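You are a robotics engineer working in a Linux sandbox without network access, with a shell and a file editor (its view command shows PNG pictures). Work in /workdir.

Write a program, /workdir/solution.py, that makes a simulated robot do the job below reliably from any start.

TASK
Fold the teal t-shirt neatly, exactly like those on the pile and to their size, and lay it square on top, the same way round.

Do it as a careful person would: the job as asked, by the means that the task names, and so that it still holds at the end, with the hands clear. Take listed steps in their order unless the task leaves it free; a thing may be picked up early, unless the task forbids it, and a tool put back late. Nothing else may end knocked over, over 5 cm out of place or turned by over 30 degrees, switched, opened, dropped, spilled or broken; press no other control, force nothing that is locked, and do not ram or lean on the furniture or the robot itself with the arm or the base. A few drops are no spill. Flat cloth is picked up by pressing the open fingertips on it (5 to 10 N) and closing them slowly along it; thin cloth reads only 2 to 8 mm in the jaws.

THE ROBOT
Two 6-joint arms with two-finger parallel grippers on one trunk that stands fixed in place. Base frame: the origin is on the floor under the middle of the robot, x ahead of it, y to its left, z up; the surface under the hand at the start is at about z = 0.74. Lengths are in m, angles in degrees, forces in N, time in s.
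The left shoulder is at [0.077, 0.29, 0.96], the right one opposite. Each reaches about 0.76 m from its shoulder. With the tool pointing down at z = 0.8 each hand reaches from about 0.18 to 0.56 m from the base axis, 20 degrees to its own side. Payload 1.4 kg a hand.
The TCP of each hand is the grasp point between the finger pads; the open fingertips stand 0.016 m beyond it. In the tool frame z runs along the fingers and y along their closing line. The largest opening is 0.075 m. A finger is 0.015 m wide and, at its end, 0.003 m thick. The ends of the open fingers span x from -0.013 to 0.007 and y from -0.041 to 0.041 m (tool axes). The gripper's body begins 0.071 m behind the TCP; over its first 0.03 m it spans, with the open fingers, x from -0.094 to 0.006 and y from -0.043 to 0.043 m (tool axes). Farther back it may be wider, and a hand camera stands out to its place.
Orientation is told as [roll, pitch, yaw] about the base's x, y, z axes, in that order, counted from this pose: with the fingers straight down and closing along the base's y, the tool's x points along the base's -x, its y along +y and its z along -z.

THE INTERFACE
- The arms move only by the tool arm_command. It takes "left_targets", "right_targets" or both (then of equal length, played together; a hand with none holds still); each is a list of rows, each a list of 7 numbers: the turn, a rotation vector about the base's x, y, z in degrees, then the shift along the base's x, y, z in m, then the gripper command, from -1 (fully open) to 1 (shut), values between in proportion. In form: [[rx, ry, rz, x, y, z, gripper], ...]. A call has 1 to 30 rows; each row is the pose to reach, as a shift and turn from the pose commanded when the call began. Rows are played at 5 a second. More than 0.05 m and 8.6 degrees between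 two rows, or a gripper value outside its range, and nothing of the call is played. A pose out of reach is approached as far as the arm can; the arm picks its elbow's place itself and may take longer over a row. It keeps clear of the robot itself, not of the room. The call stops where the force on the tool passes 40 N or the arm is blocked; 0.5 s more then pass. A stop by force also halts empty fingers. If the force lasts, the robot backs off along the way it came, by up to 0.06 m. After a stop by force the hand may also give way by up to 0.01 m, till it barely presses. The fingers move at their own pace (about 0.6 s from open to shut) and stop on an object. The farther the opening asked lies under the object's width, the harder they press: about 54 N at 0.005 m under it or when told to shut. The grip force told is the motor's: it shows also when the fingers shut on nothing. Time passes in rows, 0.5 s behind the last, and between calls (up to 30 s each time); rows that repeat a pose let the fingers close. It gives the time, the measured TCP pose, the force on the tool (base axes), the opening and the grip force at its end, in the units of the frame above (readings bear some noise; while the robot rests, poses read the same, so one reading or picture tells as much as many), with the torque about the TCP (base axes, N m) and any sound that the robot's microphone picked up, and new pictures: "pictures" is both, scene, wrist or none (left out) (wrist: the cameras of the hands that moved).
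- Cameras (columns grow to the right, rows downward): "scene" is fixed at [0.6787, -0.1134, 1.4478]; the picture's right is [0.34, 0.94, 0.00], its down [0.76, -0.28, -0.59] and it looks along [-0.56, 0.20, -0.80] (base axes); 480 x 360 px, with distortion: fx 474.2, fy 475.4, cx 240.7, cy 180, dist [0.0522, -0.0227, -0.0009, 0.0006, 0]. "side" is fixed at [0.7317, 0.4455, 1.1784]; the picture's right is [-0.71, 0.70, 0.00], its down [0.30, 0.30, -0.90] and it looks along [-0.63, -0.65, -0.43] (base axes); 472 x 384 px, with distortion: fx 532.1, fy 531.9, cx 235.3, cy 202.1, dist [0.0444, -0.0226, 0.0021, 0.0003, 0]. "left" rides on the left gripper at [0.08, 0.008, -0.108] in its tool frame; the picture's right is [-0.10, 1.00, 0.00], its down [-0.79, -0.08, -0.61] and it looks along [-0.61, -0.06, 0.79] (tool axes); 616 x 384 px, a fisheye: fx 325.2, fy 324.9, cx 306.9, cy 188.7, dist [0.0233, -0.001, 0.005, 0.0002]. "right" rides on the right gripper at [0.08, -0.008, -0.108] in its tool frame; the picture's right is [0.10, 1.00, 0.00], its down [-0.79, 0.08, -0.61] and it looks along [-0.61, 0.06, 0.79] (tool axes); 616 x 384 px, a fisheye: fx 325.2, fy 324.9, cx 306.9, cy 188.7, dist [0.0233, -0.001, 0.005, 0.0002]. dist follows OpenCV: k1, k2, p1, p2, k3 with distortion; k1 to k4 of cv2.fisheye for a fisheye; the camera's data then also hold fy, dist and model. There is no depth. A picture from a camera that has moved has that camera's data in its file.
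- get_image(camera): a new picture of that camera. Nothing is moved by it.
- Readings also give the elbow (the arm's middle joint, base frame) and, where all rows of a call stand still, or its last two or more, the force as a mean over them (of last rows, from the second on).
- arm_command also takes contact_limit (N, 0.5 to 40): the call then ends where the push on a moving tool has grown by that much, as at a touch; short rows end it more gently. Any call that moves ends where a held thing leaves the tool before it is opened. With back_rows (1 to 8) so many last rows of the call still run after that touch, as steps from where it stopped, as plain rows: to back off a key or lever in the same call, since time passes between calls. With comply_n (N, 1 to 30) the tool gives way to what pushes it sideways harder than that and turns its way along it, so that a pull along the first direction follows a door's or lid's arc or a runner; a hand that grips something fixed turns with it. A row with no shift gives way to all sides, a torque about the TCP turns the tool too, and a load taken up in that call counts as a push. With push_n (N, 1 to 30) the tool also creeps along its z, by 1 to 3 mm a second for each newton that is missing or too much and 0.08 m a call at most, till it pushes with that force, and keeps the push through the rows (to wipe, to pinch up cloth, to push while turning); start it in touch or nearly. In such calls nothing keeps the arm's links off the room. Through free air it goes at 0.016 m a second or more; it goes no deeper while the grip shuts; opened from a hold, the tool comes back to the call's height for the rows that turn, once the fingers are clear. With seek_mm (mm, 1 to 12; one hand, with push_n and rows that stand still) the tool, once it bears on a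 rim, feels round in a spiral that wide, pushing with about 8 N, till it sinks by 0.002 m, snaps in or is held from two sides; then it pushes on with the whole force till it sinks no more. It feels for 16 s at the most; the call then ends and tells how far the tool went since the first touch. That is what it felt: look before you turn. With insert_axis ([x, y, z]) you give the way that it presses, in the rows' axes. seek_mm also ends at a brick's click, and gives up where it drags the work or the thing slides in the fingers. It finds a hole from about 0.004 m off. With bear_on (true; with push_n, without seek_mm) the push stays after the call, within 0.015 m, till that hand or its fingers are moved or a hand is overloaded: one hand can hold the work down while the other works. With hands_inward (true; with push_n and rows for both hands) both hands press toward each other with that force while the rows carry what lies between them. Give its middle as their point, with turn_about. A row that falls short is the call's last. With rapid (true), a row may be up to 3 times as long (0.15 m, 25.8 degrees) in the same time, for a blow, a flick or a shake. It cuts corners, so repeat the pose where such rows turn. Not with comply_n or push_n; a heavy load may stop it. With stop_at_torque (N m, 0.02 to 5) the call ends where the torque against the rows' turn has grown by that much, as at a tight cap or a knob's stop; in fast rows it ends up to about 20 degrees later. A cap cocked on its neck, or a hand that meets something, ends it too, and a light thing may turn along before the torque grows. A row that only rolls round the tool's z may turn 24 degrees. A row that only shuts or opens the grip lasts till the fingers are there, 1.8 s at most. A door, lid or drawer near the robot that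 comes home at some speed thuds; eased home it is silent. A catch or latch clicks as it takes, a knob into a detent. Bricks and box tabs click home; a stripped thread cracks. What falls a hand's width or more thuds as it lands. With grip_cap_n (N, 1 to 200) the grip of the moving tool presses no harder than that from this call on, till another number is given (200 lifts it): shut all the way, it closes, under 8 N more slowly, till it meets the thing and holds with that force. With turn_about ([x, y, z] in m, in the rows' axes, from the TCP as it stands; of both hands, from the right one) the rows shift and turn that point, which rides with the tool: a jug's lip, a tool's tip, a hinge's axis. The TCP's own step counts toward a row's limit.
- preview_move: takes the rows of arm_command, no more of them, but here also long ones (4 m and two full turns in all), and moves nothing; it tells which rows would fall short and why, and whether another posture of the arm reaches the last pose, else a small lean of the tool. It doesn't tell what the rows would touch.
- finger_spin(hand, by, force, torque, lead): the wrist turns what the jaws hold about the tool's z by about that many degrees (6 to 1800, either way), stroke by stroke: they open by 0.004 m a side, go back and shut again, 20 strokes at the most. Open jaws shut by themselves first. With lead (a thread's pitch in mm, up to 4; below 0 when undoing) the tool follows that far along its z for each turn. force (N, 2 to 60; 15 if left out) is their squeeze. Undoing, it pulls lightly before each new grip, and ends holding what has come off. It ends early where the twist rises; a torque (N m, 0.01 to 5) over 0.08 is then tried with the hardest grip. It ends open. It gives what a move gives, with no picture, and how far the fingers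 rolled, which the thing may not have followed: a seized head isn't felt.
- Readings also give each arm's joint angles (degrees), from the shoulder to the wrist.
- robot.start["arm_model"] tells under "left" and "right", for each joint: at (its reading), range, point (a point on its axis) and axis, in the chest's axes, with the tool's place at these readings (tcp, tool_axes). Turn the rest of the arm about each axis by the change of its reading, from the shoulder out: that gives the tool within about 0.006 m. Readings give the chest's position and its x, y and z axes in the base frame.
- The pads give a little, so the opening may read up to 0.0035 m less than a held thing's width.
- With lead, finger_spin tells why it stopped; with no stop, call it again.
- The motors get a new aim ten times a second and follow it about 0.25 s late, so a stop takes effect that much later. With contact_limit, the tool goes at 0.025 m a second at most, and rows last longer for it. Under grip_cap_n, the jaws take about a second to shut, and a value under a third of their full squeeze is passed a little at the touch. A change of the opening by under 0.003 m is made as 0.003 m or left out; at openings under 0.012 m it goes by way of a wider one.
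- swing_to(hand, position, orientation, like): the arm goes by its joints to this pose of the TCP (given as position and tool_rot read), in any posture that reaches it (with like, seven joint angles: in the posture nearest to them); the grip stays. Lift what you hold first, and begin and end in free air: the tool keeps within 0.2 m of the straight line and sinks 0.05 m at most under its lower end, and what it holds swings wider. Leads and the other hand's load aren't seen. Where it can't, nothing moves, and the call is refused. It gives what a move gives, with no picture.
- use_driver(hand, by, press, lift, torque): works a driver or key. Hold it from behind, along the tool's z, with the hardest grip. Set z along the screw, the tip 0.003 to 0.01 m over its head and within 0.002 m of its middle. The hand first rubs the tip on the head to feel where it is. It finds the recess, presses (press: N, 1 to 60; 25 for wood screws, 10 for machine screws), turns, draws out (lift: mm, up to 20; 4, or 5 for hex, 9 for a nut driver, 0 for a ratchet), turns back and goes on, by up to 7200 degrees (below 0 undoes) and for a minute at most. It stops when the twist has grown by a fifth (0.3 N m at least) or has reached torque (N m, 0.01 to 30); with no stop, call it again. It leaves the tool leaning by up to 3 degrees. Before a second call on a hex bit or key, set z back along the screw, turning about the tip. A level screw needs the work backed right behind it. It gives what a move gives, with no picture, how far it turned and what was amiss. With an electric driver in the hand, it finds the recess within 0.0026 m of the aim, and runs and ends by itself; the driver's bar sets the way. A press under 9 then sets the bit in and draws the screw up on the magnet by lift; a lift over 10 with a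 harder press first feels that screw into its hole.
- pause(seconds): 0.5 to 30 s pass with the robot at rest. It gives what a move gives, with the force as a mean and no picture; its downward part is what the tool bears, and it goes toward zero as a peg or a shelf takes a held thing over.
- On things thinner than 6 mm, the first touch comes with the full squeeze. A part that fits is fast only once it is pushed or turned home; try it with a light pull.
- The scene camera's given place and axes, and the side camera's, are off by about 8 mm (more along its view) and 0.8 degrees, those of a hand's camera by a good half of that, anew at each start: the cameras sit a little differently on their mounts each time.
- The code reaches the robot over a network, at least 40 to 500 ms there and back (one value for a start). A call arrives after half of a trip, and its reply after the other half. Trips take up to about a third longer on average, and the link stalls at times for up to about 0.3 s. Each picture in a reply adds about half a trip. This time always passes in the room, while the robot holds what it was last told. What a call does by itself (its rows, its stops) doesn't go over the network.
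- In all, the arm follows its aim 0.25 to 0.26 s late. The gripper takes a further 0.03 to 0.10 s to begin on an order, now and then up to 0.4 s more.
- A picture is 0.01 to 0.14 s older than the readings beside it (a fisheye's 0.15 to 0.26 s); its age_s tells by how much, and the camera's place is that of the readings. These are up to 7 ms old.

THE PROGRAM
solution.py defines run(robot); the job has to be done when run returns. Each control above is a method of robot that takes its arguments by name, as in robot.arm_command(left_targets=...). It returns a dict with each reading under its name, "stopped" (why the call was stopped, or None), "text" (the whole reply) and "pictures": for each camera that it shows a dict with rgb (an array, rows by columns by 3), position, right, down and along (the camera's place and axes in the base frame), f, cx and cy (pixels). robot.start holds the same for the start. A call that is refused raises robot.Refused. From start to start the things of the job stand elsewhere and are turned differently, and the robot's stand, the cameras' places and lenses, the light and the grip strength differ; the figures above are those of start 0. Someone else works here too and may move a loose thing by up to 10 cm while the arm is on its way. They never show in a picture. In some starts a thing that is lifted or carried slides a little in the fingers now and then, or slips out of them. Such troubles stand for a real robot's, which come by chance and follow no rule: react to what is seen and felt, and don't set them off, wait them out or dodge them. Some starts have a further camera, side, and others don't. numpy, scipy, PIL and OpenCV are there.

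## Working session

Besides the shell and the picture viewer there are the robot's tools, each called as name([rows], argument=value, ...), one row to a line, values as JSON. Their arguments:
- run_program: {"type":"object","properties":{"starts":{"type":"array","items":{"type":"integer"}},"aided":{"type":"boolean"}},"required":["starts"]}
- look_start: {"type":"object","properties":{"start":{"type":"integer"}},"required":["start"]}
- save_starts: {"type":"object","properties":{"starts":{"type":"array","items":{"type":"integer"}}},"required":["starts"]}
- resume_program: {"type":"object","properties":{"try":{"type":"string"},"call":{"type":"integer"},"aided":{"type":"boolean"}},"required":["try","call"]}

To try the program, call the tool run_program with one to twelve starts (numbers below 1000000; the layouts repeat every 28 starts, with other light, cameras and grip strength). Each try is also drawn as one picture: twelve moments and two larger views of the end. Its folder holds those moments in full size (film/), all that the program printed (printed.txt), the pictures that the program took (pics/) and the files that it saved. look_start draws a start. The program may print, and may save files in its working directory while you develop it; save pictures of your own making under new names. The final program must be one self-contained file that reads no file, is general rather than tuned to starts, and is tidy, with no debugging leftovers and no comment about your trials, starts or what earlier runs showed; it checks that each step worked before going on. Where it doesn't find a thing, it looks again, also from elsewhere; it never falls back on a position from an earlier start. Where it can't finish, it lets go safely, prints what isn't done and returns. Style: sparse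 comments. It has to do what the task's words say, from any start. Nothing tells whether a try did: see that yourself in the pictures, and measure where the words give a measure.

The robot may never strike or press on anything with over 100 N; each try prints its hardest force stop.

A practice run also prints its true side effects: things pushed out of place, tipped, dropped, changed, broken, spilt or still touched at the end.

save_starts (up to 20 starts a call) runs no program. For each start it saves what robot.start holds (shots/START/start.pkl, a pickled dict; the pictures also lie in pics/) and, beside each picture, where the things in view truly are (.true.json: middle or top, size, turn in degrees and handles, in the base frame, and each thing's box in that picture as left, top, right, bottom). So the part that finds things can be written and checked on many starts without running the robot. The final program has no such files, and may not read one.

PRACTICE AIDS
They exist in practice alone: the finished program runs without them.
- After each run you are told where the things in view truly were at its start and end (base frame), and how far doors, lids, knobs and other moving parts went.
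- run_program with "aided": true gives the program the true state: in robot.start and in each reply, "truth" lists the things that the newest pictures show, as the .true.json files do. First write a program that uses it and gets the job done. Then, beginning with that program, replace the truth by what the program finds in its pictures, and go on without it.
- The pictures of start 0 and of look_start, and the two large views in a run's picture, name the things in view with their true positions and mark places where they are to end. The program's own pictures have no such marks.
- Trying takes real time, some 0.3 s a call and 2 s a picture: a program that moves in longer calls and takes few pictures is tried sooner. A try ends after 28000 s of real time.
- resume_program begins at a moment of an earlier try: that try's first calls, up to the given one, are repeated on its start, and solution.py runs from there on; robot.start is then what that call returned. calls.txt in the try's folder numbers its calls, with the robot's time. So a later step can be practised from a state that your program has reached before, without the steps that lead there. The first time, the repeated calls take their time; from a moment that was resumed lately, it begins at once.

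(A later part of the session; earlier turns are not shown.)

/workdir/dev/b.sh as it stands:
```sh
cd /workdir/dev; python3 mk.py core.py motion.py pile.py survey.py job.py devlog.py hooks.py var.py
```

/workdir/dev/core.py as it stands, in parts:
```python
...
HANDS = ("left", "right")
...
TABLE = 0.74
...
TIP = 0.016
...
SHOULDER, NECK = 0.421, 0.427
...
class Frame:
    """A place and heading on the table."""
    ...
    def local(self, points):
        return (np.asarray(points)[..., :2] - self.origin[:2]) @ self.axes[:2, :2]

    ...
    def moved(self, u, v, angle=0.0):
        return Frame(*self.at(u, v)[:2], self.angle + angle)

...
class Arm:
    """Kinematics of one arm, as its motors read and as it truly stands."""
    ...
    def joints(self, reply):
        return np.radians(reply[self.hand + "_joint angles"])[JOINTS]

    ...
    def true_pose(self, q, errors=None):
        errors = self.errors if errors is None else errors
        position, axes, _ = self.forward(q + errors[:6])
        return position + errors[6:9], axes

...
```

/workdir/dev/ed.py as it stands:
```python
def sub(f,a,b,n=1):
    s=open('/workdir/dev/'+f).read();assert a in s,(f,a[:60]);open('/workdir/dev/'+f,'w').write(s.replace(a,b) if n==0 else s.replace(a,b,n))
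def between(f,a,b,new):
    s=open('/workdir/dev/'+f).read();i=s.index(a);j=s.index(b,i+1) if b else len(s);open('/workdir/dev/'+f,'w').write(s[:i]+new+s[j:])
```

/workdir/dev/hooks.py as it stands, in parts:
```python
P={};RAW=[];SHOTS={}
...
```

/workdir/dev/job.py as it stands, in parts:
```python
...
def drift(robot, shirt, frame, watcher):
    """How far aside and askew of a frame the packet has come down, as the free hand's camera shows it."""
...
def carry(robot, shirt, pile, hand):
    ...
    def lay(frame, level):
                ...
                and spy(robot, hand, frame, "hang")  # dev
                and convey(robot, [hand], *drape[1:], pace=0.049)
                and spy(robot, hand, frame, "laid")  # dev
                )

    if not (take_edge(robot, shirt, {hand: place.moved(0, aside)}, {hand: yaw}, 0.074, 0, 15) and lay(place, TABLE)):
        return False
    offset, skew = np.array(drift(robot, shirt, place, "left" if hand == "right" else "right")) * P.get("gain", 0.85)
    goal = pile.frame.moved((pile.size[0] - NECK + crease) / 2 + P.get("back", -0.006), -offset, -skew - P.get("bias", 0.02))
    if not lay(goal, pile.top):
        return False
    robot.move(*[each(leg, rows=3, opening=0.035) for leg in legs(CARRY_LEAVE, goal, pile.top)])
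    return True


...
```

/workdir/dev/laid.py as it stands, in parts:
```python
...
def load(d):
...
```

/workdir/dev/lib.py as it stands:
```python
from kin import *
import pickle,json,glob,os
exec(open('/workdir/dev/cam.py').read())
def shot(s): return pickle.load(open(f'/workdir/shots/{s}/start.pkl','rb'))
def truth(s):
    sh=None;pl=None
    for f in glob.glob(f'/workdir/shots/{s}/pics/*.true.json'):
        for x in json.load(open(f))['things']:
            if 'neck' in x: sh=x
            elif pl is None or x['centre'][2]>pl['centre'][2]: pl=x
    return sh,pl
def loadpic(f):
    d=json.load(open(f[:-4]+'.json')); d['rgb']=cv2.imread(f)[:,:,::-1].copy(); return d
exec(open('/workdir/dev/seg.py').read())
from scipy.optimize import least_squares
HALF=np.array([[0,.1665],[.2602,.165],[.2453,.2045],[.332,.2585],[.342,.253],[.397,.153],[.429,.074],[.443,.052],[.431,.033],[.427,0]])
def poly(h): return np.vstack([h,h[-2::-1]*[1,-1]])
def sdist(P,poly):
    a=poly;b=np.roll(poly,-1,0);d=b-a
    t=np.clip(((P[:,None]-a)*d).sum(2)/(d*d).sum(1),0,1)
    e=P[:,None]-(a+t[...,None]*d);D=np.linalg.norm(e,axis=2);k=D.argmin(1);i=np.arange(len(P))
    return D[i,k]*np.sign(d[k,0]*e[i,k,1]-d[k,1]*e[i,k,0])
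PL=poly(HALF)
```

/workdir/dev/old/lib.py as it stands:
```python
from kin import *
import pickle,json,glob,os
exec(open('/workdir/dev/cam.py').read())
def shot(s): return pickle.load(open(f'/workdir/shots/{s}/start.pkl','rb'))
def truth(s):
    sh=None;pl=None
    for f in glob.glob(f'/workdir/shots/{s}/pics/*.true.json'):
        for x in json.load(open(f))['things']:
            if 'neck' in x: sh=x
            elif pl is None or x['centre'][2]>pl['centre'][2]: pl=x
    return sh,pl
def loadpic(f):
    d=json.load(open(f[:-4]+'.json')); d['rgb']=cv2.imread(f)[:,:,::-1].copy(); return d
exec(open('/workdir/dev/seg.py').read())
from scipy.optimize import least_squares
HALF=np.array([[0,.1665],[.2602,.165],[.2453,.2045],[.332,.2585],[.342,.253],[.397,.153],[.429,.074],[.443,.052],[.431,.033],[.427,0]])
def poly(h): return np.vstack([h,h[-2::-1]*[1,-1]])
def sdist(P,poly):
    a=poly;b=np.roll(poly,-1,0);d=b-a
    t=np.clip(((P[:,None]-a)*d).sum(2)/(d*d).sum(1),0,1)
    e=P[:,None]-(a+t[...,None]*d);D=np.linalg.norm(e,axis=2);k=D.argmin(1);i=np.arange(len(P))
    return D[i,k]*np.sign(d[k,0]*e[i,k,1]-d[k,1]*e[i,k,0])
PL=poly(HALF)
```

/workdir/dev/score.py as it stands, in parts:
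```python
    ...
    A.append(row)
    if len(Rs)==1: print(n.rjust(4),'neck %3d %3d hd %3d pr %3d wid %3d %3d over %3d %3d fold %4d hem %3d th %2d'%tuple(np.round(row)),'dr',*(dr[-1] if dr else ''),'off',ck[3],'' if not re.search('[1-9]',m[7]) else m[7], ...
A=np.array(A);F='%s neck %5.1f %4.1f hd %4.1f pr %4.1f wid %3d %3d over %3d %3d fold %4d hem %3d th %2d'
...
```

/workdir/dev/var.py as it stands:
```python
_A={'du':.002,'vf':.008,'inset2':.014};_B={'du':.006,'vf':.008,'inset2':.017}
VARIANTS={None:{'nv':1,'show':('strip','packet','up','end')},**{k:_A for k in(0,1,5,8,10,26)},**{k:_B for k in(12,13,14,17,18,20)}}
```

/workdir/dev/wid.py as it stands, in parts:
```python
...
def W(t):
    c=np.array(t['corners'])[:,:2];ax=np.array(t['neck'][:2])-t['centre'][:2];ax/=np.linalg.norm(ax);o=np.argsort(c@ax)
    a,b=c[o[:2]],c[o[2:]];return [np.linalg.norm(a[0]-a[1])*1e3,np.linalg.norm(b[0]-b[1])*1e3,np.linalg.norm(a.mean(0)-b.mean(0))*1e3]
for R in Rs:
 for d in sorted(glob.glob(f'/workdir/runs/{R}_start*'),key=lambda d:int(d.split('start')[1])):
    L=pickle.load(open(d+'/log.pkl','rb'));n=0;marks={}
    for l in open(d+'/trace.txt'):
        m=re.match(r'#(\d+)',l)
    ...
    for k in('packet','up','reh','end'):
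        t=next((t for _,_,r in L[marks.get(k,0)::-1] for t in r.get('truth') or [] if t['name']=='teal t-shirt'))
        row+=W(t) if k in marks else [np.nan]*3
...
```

View /tmp/g.png

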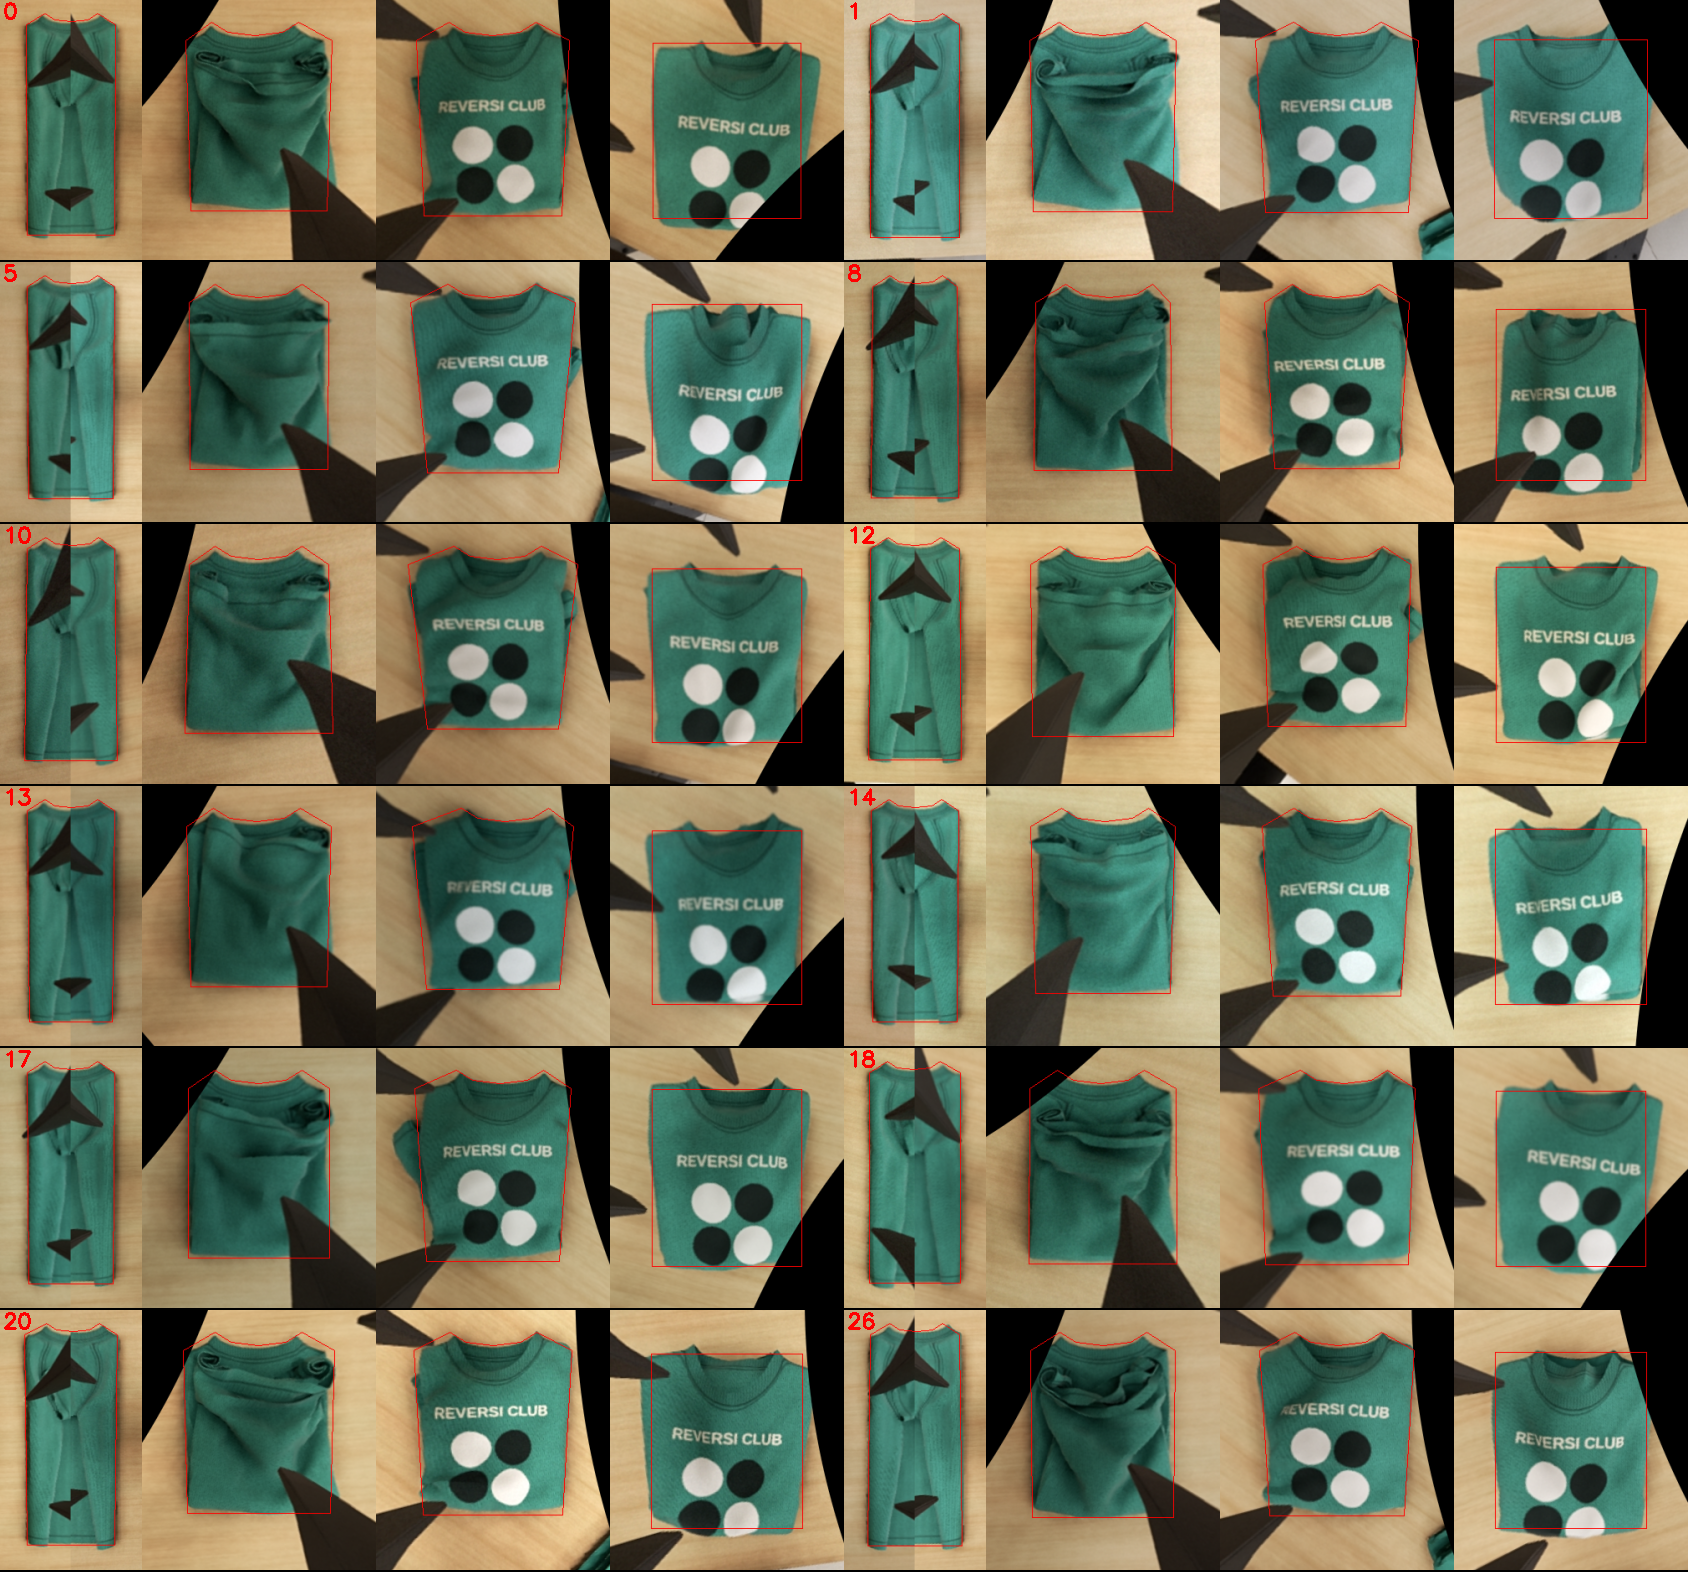

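```bash
cd /workdir/dev; grep -h "^def " e*.py alt.py old/* lib.py base0.py 2>/dev/null | sed 's/(.*//' | sort | uniq -c | sort -rn | awk '{printf "%s:%s ",$3,$1}'; echo; grep -n -i "shoulder" e*.py alt.py old/* | cut -c1-170 | head -20; ls old
```

```text
experiment:21 pinch:17 slide:12 fold_side:12 carry:11 touching:10 swing:10 strain:10 let_go:10 handholds:10 fold_hem:10 fold_and_stack:10 each:10 best_place:10 approach:10 turn_over:8 trailing:8 take_edge:8 shove:8 overview:8 shove_path:7 run:7 other:7 least_lean:7 stretch:5 ok:5 haul:5 fold_one:5 launch_place:4 spread:3 sdist:3 poly:3 pick:3 truth:2 take_packet:2 survey:2 show:2 shot:2 pile_truth:2 loadpic:2 lay_path:2 hovering:2 facing:2 convey:2 check_stack:2 wrap:1 watch:1 turn_vector:1 turn:1 tr:1 topview:1 to_rpy:1 tilt_for:1 tframe:1 table_grid:1 sub:1 strip_measure:1 snapu:1 snap:1 sk:1 sides2:1 sides:1 rv:1 rpy:1 rim:1 result:1 recognise:1 piles:1 picture_axes:1 outline_pixels:1 orientation:1 one_side:1 nearest_edge:1 med:1 make_pack:1 locate:1 loc:1 layout:1 half_fold3:1 half_fold2:1 half_fold:1 flat:1 fit_shape:1 find_shape:1 eye:1 edge_of:1 design:1 classify:1 camera_over_shirt:1 calibrate:1 box:1 both_sides:1 between:1 
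old/job_020.py:158:    """Takes the hem in both hands and lays it on the shoulders."""
old/job_020.py:171:            raise Unfinished(f"the {hand} hand cannot reach the shoulders")
old/job_021.py:158:    """Takes the hem in both hands and lays it on the shoulders."""
old/job_021.py:171:            raise Unfinished(f"the {hand} hand cannot reach the shoulders")
old/job_022.py:158:    """Takes the hem in both hands and lays it on the shoulders."""
old/job_022.py:171:            raise Unfinished(f"the {hand} hand cannot reach the shoulders")
old/job_023.py:158:    """Takes the hem in both hands and lays it on the shoulders."""
old/job_023.py:171:            raise Unfinished(f"the {hand} hand cannot reach the shoulders")
old/job_026.py:158:    """Takes the hem in both hands and lays it on the shoulders."""
old/job_026.py:171:            raise Unfinished(f"the {hand} hand cannot reach the shoulders")
old/job_028.py:158:    """Takes the hem in both hands and lays it on the shoulders."""
old/job_028.py:171:            raise Unfinished(f"the {hand} hand cannot reach the shoulders")
old/job_030.py:158:    """Takes the hem in both hands and lays it on the shoulders."""
old/job_030.py:171:            raise Unfinished(f"the {hand} hand cannot reach the shoulders")
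old/job_035.py:158:    """Takes the hem in both hands and lays it on the shoulders."""
old/job_035.py:171:            raise Unfinished(f"the {hand} hand cannot reach the shoulders")
old/job_037.py:161:    """Takes the hem in both hands and lays it on the shoulders."""
old/job_037.py:174:            raise Unfinished(f"the {hand} hand cannot reach the shoulders")
old/job_038.py:161:    """Takes the hem in both hands and lays it on the shoulders."""
old/job_038.py:174:            raise Unfinished(f"the {hand} hand cannot reach the shoulders")
alt_024.py
alt_025.py
alt_026.py
alt_030.py
base0.py
cam.py
common.py
core.py
devlog.py
e1.py
e10.py
e2.py
e3.py
e4.py
e5.py
e6.py
e7.py
e8.py
e9.py
grid.py
job_020.py
job_021.py
job_022.py
job_023.py
job_026.py
job_028.py
job_030.py
job_035.py
job_037.py
job_038.py
kin.py
lib.py
mk.py
motion.py
reach.py
seg.py
survey.py
survey_026.py
t1.py
t2.py
t3.py
t4.py
t5.py
t6.py
t7.py
t8.py
```

```bash
cd /workdir/dev; grep -h -A3 "^def half_fold\|^def make_pack\|^def design" e*.py | cut -c1-220 | head -30; grep -n '"""' old/alt_0*.py | cut -c1-200 | head -12; cat > /tmp/t.py <<'E'
import re,glob,pickle,numpy as np,collections
src=open('/workdir/dev/wid.py').read();exec(src[src.index('def W'):src.index('for R in')])
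D=collections.defaultdict(list)
for d in sorted(glob.glob('/workdir/runs/03[5789]_start*')+glob.glob('/workdir/runs/04[012]_start*')):
    L=pickle.load(open(d+'/log.pkl','rb'));n=0;marks={}
    for l in open(d+'/trace.txt'):
        m=re.match(r'#(\d+)',l)
        if m: n=int(m[1])
        m=re.match(r'> (TRUE (packet|up|end))',l)
        if m: marks[m[2]]=n
    if len(marks)<3: continue
    w=[W(next((t for _,_,r in L[marks[k]::-1] for t in r.get('truth') or [] if t['name']=='teal t-shirt')))[1] for k in('packet','up','end')]
    D[int(d.split('start')[1])].append('%3.0f/%3.0f/%3.0f'%tuple(w))
for k in sorted(D): print('%3d'%k,*D[k])
E
python3 /tmp/t.py
```

```text
  0 169/174/183 162/177/179 171/179/192
  1 172/197/202 172/189/211
  2 182/188/199 180/183/209
  3 161/161/172 158/158/155 163/153/160
  4 178/184/196 182/173/189 177/184/202
  5 179/165/192 166/172/177 164/167/182 163/196/188
  6 178/165/178 173/167/173 178/186/197
  7 163/175/169 182/179/165
  8 159/158/149 162/168/158
  9 170/174/169
 10 170/165/173 169/183/185 169/183/188
 11 184/205/191 177/184/191 183/203/205 170/176/168
 12 172/185/179 171/178/191 172/178/188
 13 171/189/186 178/183/192 173/187/187
 14 180/177/175 172/176/171 169/177/182
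 15 182/193/201 173/180/177
 16 182/197/188 173/179/187
 17 171/190/188 171/182/183
 18 173/187/195 172/178/188 173/187/194
 19 172/184/184 160/164/181 163/159/191 163/154/181
 20 172/176/183 171/169/178 169/181/193 179/178/197
 21 177/184/192 172/178/196 181/180/186
 22 154/157/172 163/167/177
 23 171/187/183
 24 178/179/183 170/179/177 179/185/182 177/188/216 177/179/183
 25 180/189/191 181/199/204 179/188/195
 26 166/176/190 170/205/171 172/186/190
 27 176/173/181 174/165/176
```

```bash
cd /workdir/dev; cat > side.py <<'E'
import re,glob,sys,numpy as np
rows=[]
for R in sys.argv[1:]:
  for d in glob.glob(f'/workdir/runs/{R}_start*'):
    T=open(d+'/trace.txt').read()
    s=re.findall(r'> side (\w+) (\S+) (\S+)',T);o=re.search(r'SHIRT one side (\[.*?\]) (\S+) \[(.*?)\]',T);st=re.search(r'SHIRT strip (\[.*?\]) (\S+) \[(.*?)\]',T);t=re.search(r'TRUE strip (\S+) (\[\[.*\]\])',T)
    if not(o and st and t) or len(s)!=2: continue
    a=np.array(o[3].split(),float);b=np.array(st[3].split(),float);c=np.array(eval(t[2]))
    rows.append([int(d.split('start')[1]),int(R),float(s[0][1])*1e3,float(s[0][2])*-100,float(s[1][1])*1e3,float(s[1][2])*-100,*a,2*b[1]-a[0],2*b[2]-a[1],b[2],c[2,1],c[3,1],c[2,0]-c[4,0],c[3,0]-c[4,0],float(t[1])*1e3-740])
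A=np.array(sorted(rows));print('st run sw1 z1 sw2 z2 low1 high1 low2 high2 high A B uA uB top')
if len(A)<=50:
  for r in A: print(*('%4.0f'%x for x in r))
print(*('%4.0f'%x for x in A.mean(0)));print(*('%4.1f'%x for x in A.std(0)))
E
python3 side.py 038 039 040 041
```

```text
st run sw1 z1 sw2 z2 low1 high1 low2 high2 high A B uA uB top
   0   38   45   82   45   76   81   87   75   83   85   -5   71  -78  -77   30
   0   41   45   82   45   76   79   84   87   84   84   -7   63  -76  -78   31
   1   41   45   90   45   63   81   93   87   85   89   13   46  -80  -76   37
   2   40   45   85   30   43   86   96   82   86   91   11   40  -86  -86   30
   3   38   45   87   45   76   80   91   80   77   84   -7   73  -86  -84   31
   3   39   45   87   45   76   68   88   76   82   85  -19   68  -77  -80   30
   3   40   45   87   45   76   79   92  117   72   82  -20   74  -84 -105   28
   4   38   45   90   45   63   62   88   88   88   88  -13   55  -77  -73   29
   4   39   45   90   45   63   64   89   84   97   93  -22   45  -76  -79   28
   4   40   45   90   45   63   66   88   90   90   89   -5   58  -78  -72   27
   5   41   45   92   45   56   64   87   72   85   86  -11   58  -80  -75   29
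   6   38   45   73   45   82   71   84   83   96   90  -15   43  -86  -75   28
   6   40   45   73   45   85   78   86   82   94   90  -21   49  -83  -74   28
   7   38   45   92   45   63   78   90   78   92   91    0   63  -75  -72   28
   8   41   45   90   45   59   61   86   79   76   81   -4   63  -73  -92   34
   9   38   45   89   45   70   61   88   87   88   88  -20   44  -75  -77   32
  10   41   45   87   45   65   78   86   72   82   84    0   75  -81  -79   30
  11   38   45   94   45   60   81   77   85  101   89    3   64  -93  -70   30
  11   39   45   94   45   60   77   84   91  104   94    8   41  -87  -74   27
  11   40   45   92   45   63   73   88   81   90   89    3   71  -76  -75   28
  12   41   45   73   45   85   79   86   87   88   87  -21   52  -88  -77   28
  13   41   45   79   45   79   65   86   77   96   91  -17   48  -78  -79   29
  14   41   45   76   45   85   65   85   85   95   90   -2   37  -72  -75   30
  15   38   45   89   45   68   77   94   81   90   92   10   61  -84  -70   27
  15   39   45   89   45   68   78   93   86   87   90    4   63  -86  -73   28
  16   40   45   87   45   47   64   86  106   94   90    9   42  -82 -103   37
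  17   41   45   82   45   79   72   92   84   90   91   -2   54  -77  -80   29
  18   41   45   78   45   75   77   86   87   92   89  -25   30  -85  -84   30
  19   39   45   79   45   79   70   87   72   87   87  -23   64  -78  -78   29
  19   40   45   79   45   79   67   86   73   84   85  -51   69  -75  -75   27
  20   41   45   90   45   66   78   89   90   83   86    7   55  -88  -78   31
  21   38   45   79   45   73   79   87   79   91   89    2   66  -76  -77   27
  21   39   45   79   45   73   77   87   85   91   89    7   57  -96  -73   30
  21   40   45   79   45   73   75   89   85   89   89    3   63  -80  -75   29
  22   38   45   82   45   55   76   88   80   74   81  -20   44  -81  -85   34
  22   40   45   82   45   55   77   87   71   81   84  -16   44  -87  -83   31
  23   38   45   85   45   70   77   87   85   89   88  -11   51  -80  -75   28
  24   38   45   90   45   62   79   88   85   88   88   -2   60  -80  -80   29
  24   39   45   90   45   63   76   86   88   92   89   -4   44  -80  -86   32
  24   40   45   90   45   63   77   86   87   90   88    4   46  -89  -85   32
  25   39   45   76   45   85   81   88   89   92   90  -12   50  -77  -79   28
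  25   40   45   76   45   85   78   86   88   90   88  -15   53  -79  -75   27
  26   41   45   90   45   67   84   91   72   83   87  -14   61  -75  -80   30
  27   40   45   74   45   75   73   85   87   89   87  -14   49  -74  -85   29
  13   40   45   85   45   69   74   88   84   88   88   -8   55  -81  -79   30
 8.3  1.2  0.0  6.3  2.2 10.2  6.6  3.2  8.3  6.5  2.9 12.6 11.0  5.4  7.2  2.4
```

```bash
cd /workdir/dev; cat laid.py | head -20; awk '/SHIRT one side/,/SHIRT strip/' ../runs/041_start8/trace.txt | cut -c1-170
```

```text
import sys,re,pickle,cv2,glob,numpy as np
def note(*a):pass
exec(''.join(open('/workdir/dev/'+n).read() for n in ('core.py','motion.py','pile.py','survey.py')))
np.set_printoptions(suppress=True,linewidth=200,precision=1)
def load(d):
    L=pickle.load(open(d+'/log.pkl','rb'));n=0;arms={h:Arm(L[0][2],h) for h in HANDS}
    for h,e in pickle.load(open(d+'/errors.pkl','rb')): arms[h].errors=e
    T=open(d+'/trace.txt').read();o,a,size,top=re.search(r'PILEF (\[.*?\]) (\S+) (\[.*?\]) (\S+)',T).groups();at={}
    for l in T.split('\n'):
        if l[:1]=='#': n=int(l[1:].split()[0])
        if l.startswith('> SPY'): at[l.split()[2]]=n
        if l.startswith('> pile'): at['pile']=n
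    def view(n,h='right'):
        m=n
        while h+'_joint angles' not in L[m][2]: m-=1
        return View({**L[m][2],'pictures':L[n][2]['pictures']},arms[h])
    pv=[view(i) for i in range(at['pile']+1) if 'right' in (L[i][2].get('pictures') or {})][-2:]
    return Pile(Frame(*eval(o),float(a)),np.array(eval(size)),float(top),pv),view,at,T,L
def rect(view,frame,z,u0,u1,half,res=0.00125,lines=()):
    g=frame.grid(np.arange(u1,u0,-res),np.arange(half,-half,-res),z);im=view.sample(view.rgb,g).astype(np.uint8)[:,:,::-1].copy()
> SHIRT one side [465.  96.] 2.0 [61. 86.]
> side right 0.045 -0.59
#35 arm_command t=83.3 wall 2  | l n11 [0.321, 0.307, 0.988] F[2, -1, 1] w75.0 g0
#36 arm_command t=86.1 wall 2  | r n11 [0.582, -0.136, 0.834] F[2, 0, 1] w44.0 g0
#37 arm_command t=87.2 wall 2  | r n2 [0.582, -0.136, 0.833] F[-4, -1, 0] w44.0 g0
> still 0.0
#38 arm_command t=90.3 wall 13  | r n12 [0.577, -0.123, 0.755] F[-2, -2, 5] w2.0 g59
#39 arm_command t=93.4 wall 23  | r n12 [0.58, 0.122, 0.765] F[-6, -4, 2] w2.0 g60
#40 arm_command t=95.6 wall 15  | r n8 [0.58, 0.163, 0.839] F[0, -1, 0] w19.9 g0
#41 arm_command t=99.4 wall 4  | r n16 [0.436, -0.095, 0.982] F[7, 5, 2] w75.0 g0
#42 arm_command t=102.3 wall 3  | l n11 [0.436, 0.292, 0.994] F[-2, 0, -1] w75.0 g0 | r n11 [0.435, -0.095, 0.981] F[3, 3, 1] w75.0 g0
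#43 arm_command t=103.4 wall 4  | l n2 [0.436, 0.292, 0.994] F[-2, 0, -1] w75.0 g0 | r n2 [0.435, -0.095, 0.981] F[2, 2, 0] w75.0 g0
> stages [('one side', 265), ('strip', 0), ('packet', 208)]
> TRUE strip 0.774 [[21, -51], [29, 65], [365, -4], [346, 63], [438, -1]]
> SHIRT strip [466.  92.] 2.4 [ 6. 70. 81. -6.]
```

```bash
cd /workdir/dev; cat > /tmp/t.py <<'E'
import sys,re,pickle,cv2,glob,numpy as np
def note(*a):pass
exec(''.join(open('/workdir/dev/'+n).read() for n in ('core.py','motion.py','pile.py','survey.py')))
np.set_printoptions(suppress=True,linewidth=200,precision=2)
rows=[]
for d in sorted(glob.glob('/workdir/runs/03[89]_start*')+glob.glob('/workdir/runs/04[01]_start*')):
    L=pickle.load(open(d+'/log.pkl','rb'));arms={h:Arm(L[0][2],h) for h in HANDS}
    for h,e in pickle.load(open(d+'/errors.pkl','rb')): arms[h].errors=e
    T=open(d+'/trace.txt').read();seg=T[T.index('SHIRT one side'):];o=re.search(r'one side \[(.*?)\] (\S+) \[(.*?)\]',seg);st=re.search(r'SHIRT strip \[(.*?)\] (\S+) \[(.*?)\]',T)
    f=Frame(*np.array(o[1].split(),float)/1e3,np.radians(float(o[2]))).moved(-NECK/2,0);a=np.array(o[3].split(),float);b=np.array(st[3].split(),float)
    n=int(re.search(r'still \S+\n#(\d+)',seg)[1]);tips=[]
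    for k in(n,n+1):
        p,ax=arms['right'].true_pose(arms['right'].joints(L[k][2]));t=p+TIP*ax[:,2];tips+=[*(f.local(t)*1e3),t[2]*1e3-740]
    sh=f.local(np.array(st[1].split(),float)/1e3)[1]*1e3
    rows.append([int(d.split('start')[1]),*tips,L[n][2]['right_gripper_width']*1e3,sh,2*b[1]-a[0],2*b[2]-a[1],b[2],a[1]-b[2]-sh+b[2]*0])
A=np.array(sorted(rows))
print('st u0 v0 z0 u1 v1 z1 w shift low2 high2 high')
for r in A[::2]: print(*('%4.0f'%x for x in r))
print(A.mean(0),A.std(0));print(np.corrcoef(A.T)[-4:-1])
E
python3 /tmp/t.py
```

```text
st u0 v0 z0 u1 v1 z1 w shift low2 high2 high
   0  318 -229   -3  336   27   20    3   -5   75   83   85    7
   1  320 -228    1  337   20   18    2   -5   87   85   89    9
   3  320 -228   -3  334   26   22    3   -5   76   82   85    8
   3  321 -228   -4  335   24   20    3   -3   80   77   84   10
   4  319 -228   -3  336   24   18    2  -10   88   88   88   10
   5  318 -230   -1  337   25   18    3   -8   72   85   86    9
   6  318 -225   -5  336   26   18    2   -9   83   96   90    3
   8  318 -227   -1  333   26   15    2   -4   79   76   81    9
  10  325 -226    2  338   26   22    3   -1   72   82   84    3
  11  317 -230   -2  337   23   18    2  -16   91  104   94    6
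  12  319 -228   -3  333   22   16    3  -10   87   88   87    9
  14  319 -226   -1  337   24   23    2  -12   85   95   90    7
  15  323 -227   -1  335   22   16    4   -5   81   90   92    7
  17  321 -225   -2  335   28   21    4   -6   84   90   91    7
  19  320 -228   -4  334   28   21    3   -7   72   87   87    7
  20  319 -227   -3  337   25   21    2   -8   90   83   86   11
  21  319 -228   -2  335   24   19    3  -10   85   89   89   10
  22  317 -229   -2  335   25   18    2   -4   71   81   84    7
  23  319 -228   -3  336   24   16    2  -10   85   89   88    9
  24  319 -228   -1  334   25   17    3  -10   87   90   88    8
  25  317 -228   -3  335   21   18    2  -12   88   90   88   10
  26  318 -229   -5  336   24   17    3    1   72   83   87    3
[  13.43  319.15 -227.67   -2.    335.29   24.3    18.24    2.49   -7.92   83.75   88.11   87.89    7.7 ] [8.32 1.81 1.22 1.76 1.4  2.14 2.21 0.61 4.42 8.32 6.45 2.95 3.17]
[[-0.05  0.05  0.02  0.12 -0.23 -0.4  -0.14 -0.31 -0.48  1.    0.09  0.12  0.6 ]
 [ 0.12 -0.31  0.11 -0.08  0.02 -0.31 -0.15 -0.16 -0.65  0.09  1.    0.87 -0.32]
 [ 0.05 -0.11  0.26 -0.03  0.02 -0.37 -0.16  0.04 -0.4   0.12  0.87  1.   -0.28]]
```

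```bash
cd /workdir/dev; grep -h "SPY hang" ../runs/038_*/trace.txt | cut -c1-170 | head -12; grep -h "SPY laid" ../runs/038_*/trace.txt | cut -c1-170 | head -4; python3 - <<'E'
import pickle,re
d='/workdir/runs/038_start0';L=pickle.load(open(d+'/log.pkl','rb'));n=0
for l in open(d+'/trace.txt'):
    if l[0]=='#': n=int(l[1:].split()[0])
    if 'SPY hang' in l: print([t for t in L[n][2]['truth'] if t['name']=='teal t-shirt'])
    if 'PILEF' in l: print(l)
E
```

```text
> SPY hang tip [279.   1.] w 7.3 c,neck [[16, -5, -64], [45, -10, -170]] cor [[-32, -73, -1], [72, -86, -149], [58, 79, -154], [-36, 57, -11]]
> SPY hang tip [278.   2.] w 7.2 c,neck [[18, 25, -66], [45, 19, -173]] cor [[72, -56, -162], [61, 114, -154], [-46, 81, 1], [-21, -53, 0]]
> SPY hang tip [278.  -2.] w 6.3 c,neck [[13, -5, -71], [15, -16, -172]] cor [[50, -99, -152], [71, 63, -164], [-38, 63, -16], [-37, -66, 4]]
> SPY hang tip [276.   2.] w 6.1 c,neck [[11, -7, -64], [49, -33, -159]] cor [[44, -99, -141], [67, 63, -159], [-36, 67, -10], [-42, -69, 6]]
> SPY hang tip [276.   4.] w 7.6 c,neck [[10, -7, -62], [50, -12, -162]] cor [[-42, -63, -11], [48, -99, -147], [71, 59, -151], [-40, 62, 12]]
> SPY hang tip [276.   2.] w 8.0 c,neck [[7, -10, -60], [39, -11, -170]] cor [[62, -80, -160], [68, 72, -148], [-44, 50, -1], [-51, -74, -9]]
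> SPY hang tip [277.   2.] w 7.8 c,neck [[6, 7, -58], [28, -6, -165]] cor [[42, -88, -147], [57, 83, -147], [-48, 76, -14], [-48, -54, -1]]
> SPY hang tip [277.   2.] w 7.0 c,neck [[1, 19, -74], [53, 33, -176]] cor [[47, -52, -178], [40, 99, -169], [-45, 84, 5], [-58, -37, -6]]
> SPY hang tip [278.  -1.] w 7.0 c,neck [[13, -9, -67], [49, -39, -164]] cor [[-32, -67, -4], [29, -113, -147], [72, 46, -163], [-39, 57, -9]]
> SPY hang tip [279.   3.] w 6.9 c,neck [[17, -11, -52], [39, -17, -148]] cor [[-31, -83, 8], [77, -87, -129], [74, 66, -133], [-31, 58, 2]]
> SPY hang tip [277.   2.] w 6.3 c,neck [[17, 16, -68], [70, 20, -170]] cor [[69, -56, -164], [73, 102, -156], [-33, 78, -10], [-45, -47, -2]]
> SPY hang tip [278.   3.] w 7.0 c,neck [[25, 16, -59], [60, 9, -160]] cor [[85, -62, -140], [79, 96, -139], [-31, 78, -6], [-27, -41, -2]]
> SPY laid tip [27. -3.] w 7.3 c,neck [[79, -6, 2], [187, -5, 0]] cor [[-19, -83, 11], [183, -93, 0], [169, 89, -4], [-16, 67, 7]]
> SPY laid tip [29.  3.] w 7.0 c,neck [[87, 16, 5], [193, 5, -10]] cor [[192, -82, -1], [183, 109, 8], [-17, 92, 11], [-2, -67, 8]]
> SPY laid tip [31. -5.] w 6.2 c,neck [[81, -6, -1], [187, -14, -10]] cor [[-21, -74, 17], [169, -113, -12], [178, 88, -16], [-16, 75, -1]]
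> SPY laid tip [29. -2.] w 6.1 c,neck [[71, -6, -2], [175, -17, -11]] cor [[160, -108, -17], [175, 83, 1], [-20, 75, -2], [-31, -71, 21]]
[{'name': 'teal t-shirt', 'centre': [0.523, -0.346, 0.966], 'corners': [[0.51, -0.428, 1.029], [0.609, -0.394, 0.881], [0.523, -0.252, 0.876], [0.449, -0.313, 1.019]], 'top_z': 1.053, 'own_corners': [[0.491, -0.338, 0.863], [0.528, -0.366, 0.864], [0.527, -0.342, 0.929], [0.552, -0.393, 0.919]], 'lies_open': 0.1, 'neck': [0.551, -0.338, 0.86]}]
> PILEF [0.2641567265150312, -0.47807679861723074] 0.45857699109206246 [0.20996133424436, 0.17822100126618765] 0.794
```

```bash
cd /workdir/dev; cp job.py old/job_042.py; cat > /tmp/e.py <<'E'
from ed import *
sub('job.py','    goal = pile.frame.moved((pile','''    if P.get("twice"):  # dev
        lay(place, TABLE)  # dev
        offset, skew = np.array(drift(robot, shirt, place, "left")) * P.get("gain", 0.85)  # dev
    goal = pile.frame.moved((pile''')
sub('score.py',"*(dr[-1] if dr else '')","*[x for k in dr for x in k]")
E
PYTHONPATH=. python3 /tmp/e.py; echo "VARIANTS={None:{'nv':1,'twice':1,'du':.007,'vf':.007,'inset2':.019,'bias':.015,'show':('up','reh','end')}}" > var.py; ./b.sh
```

```text
46 keys
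```

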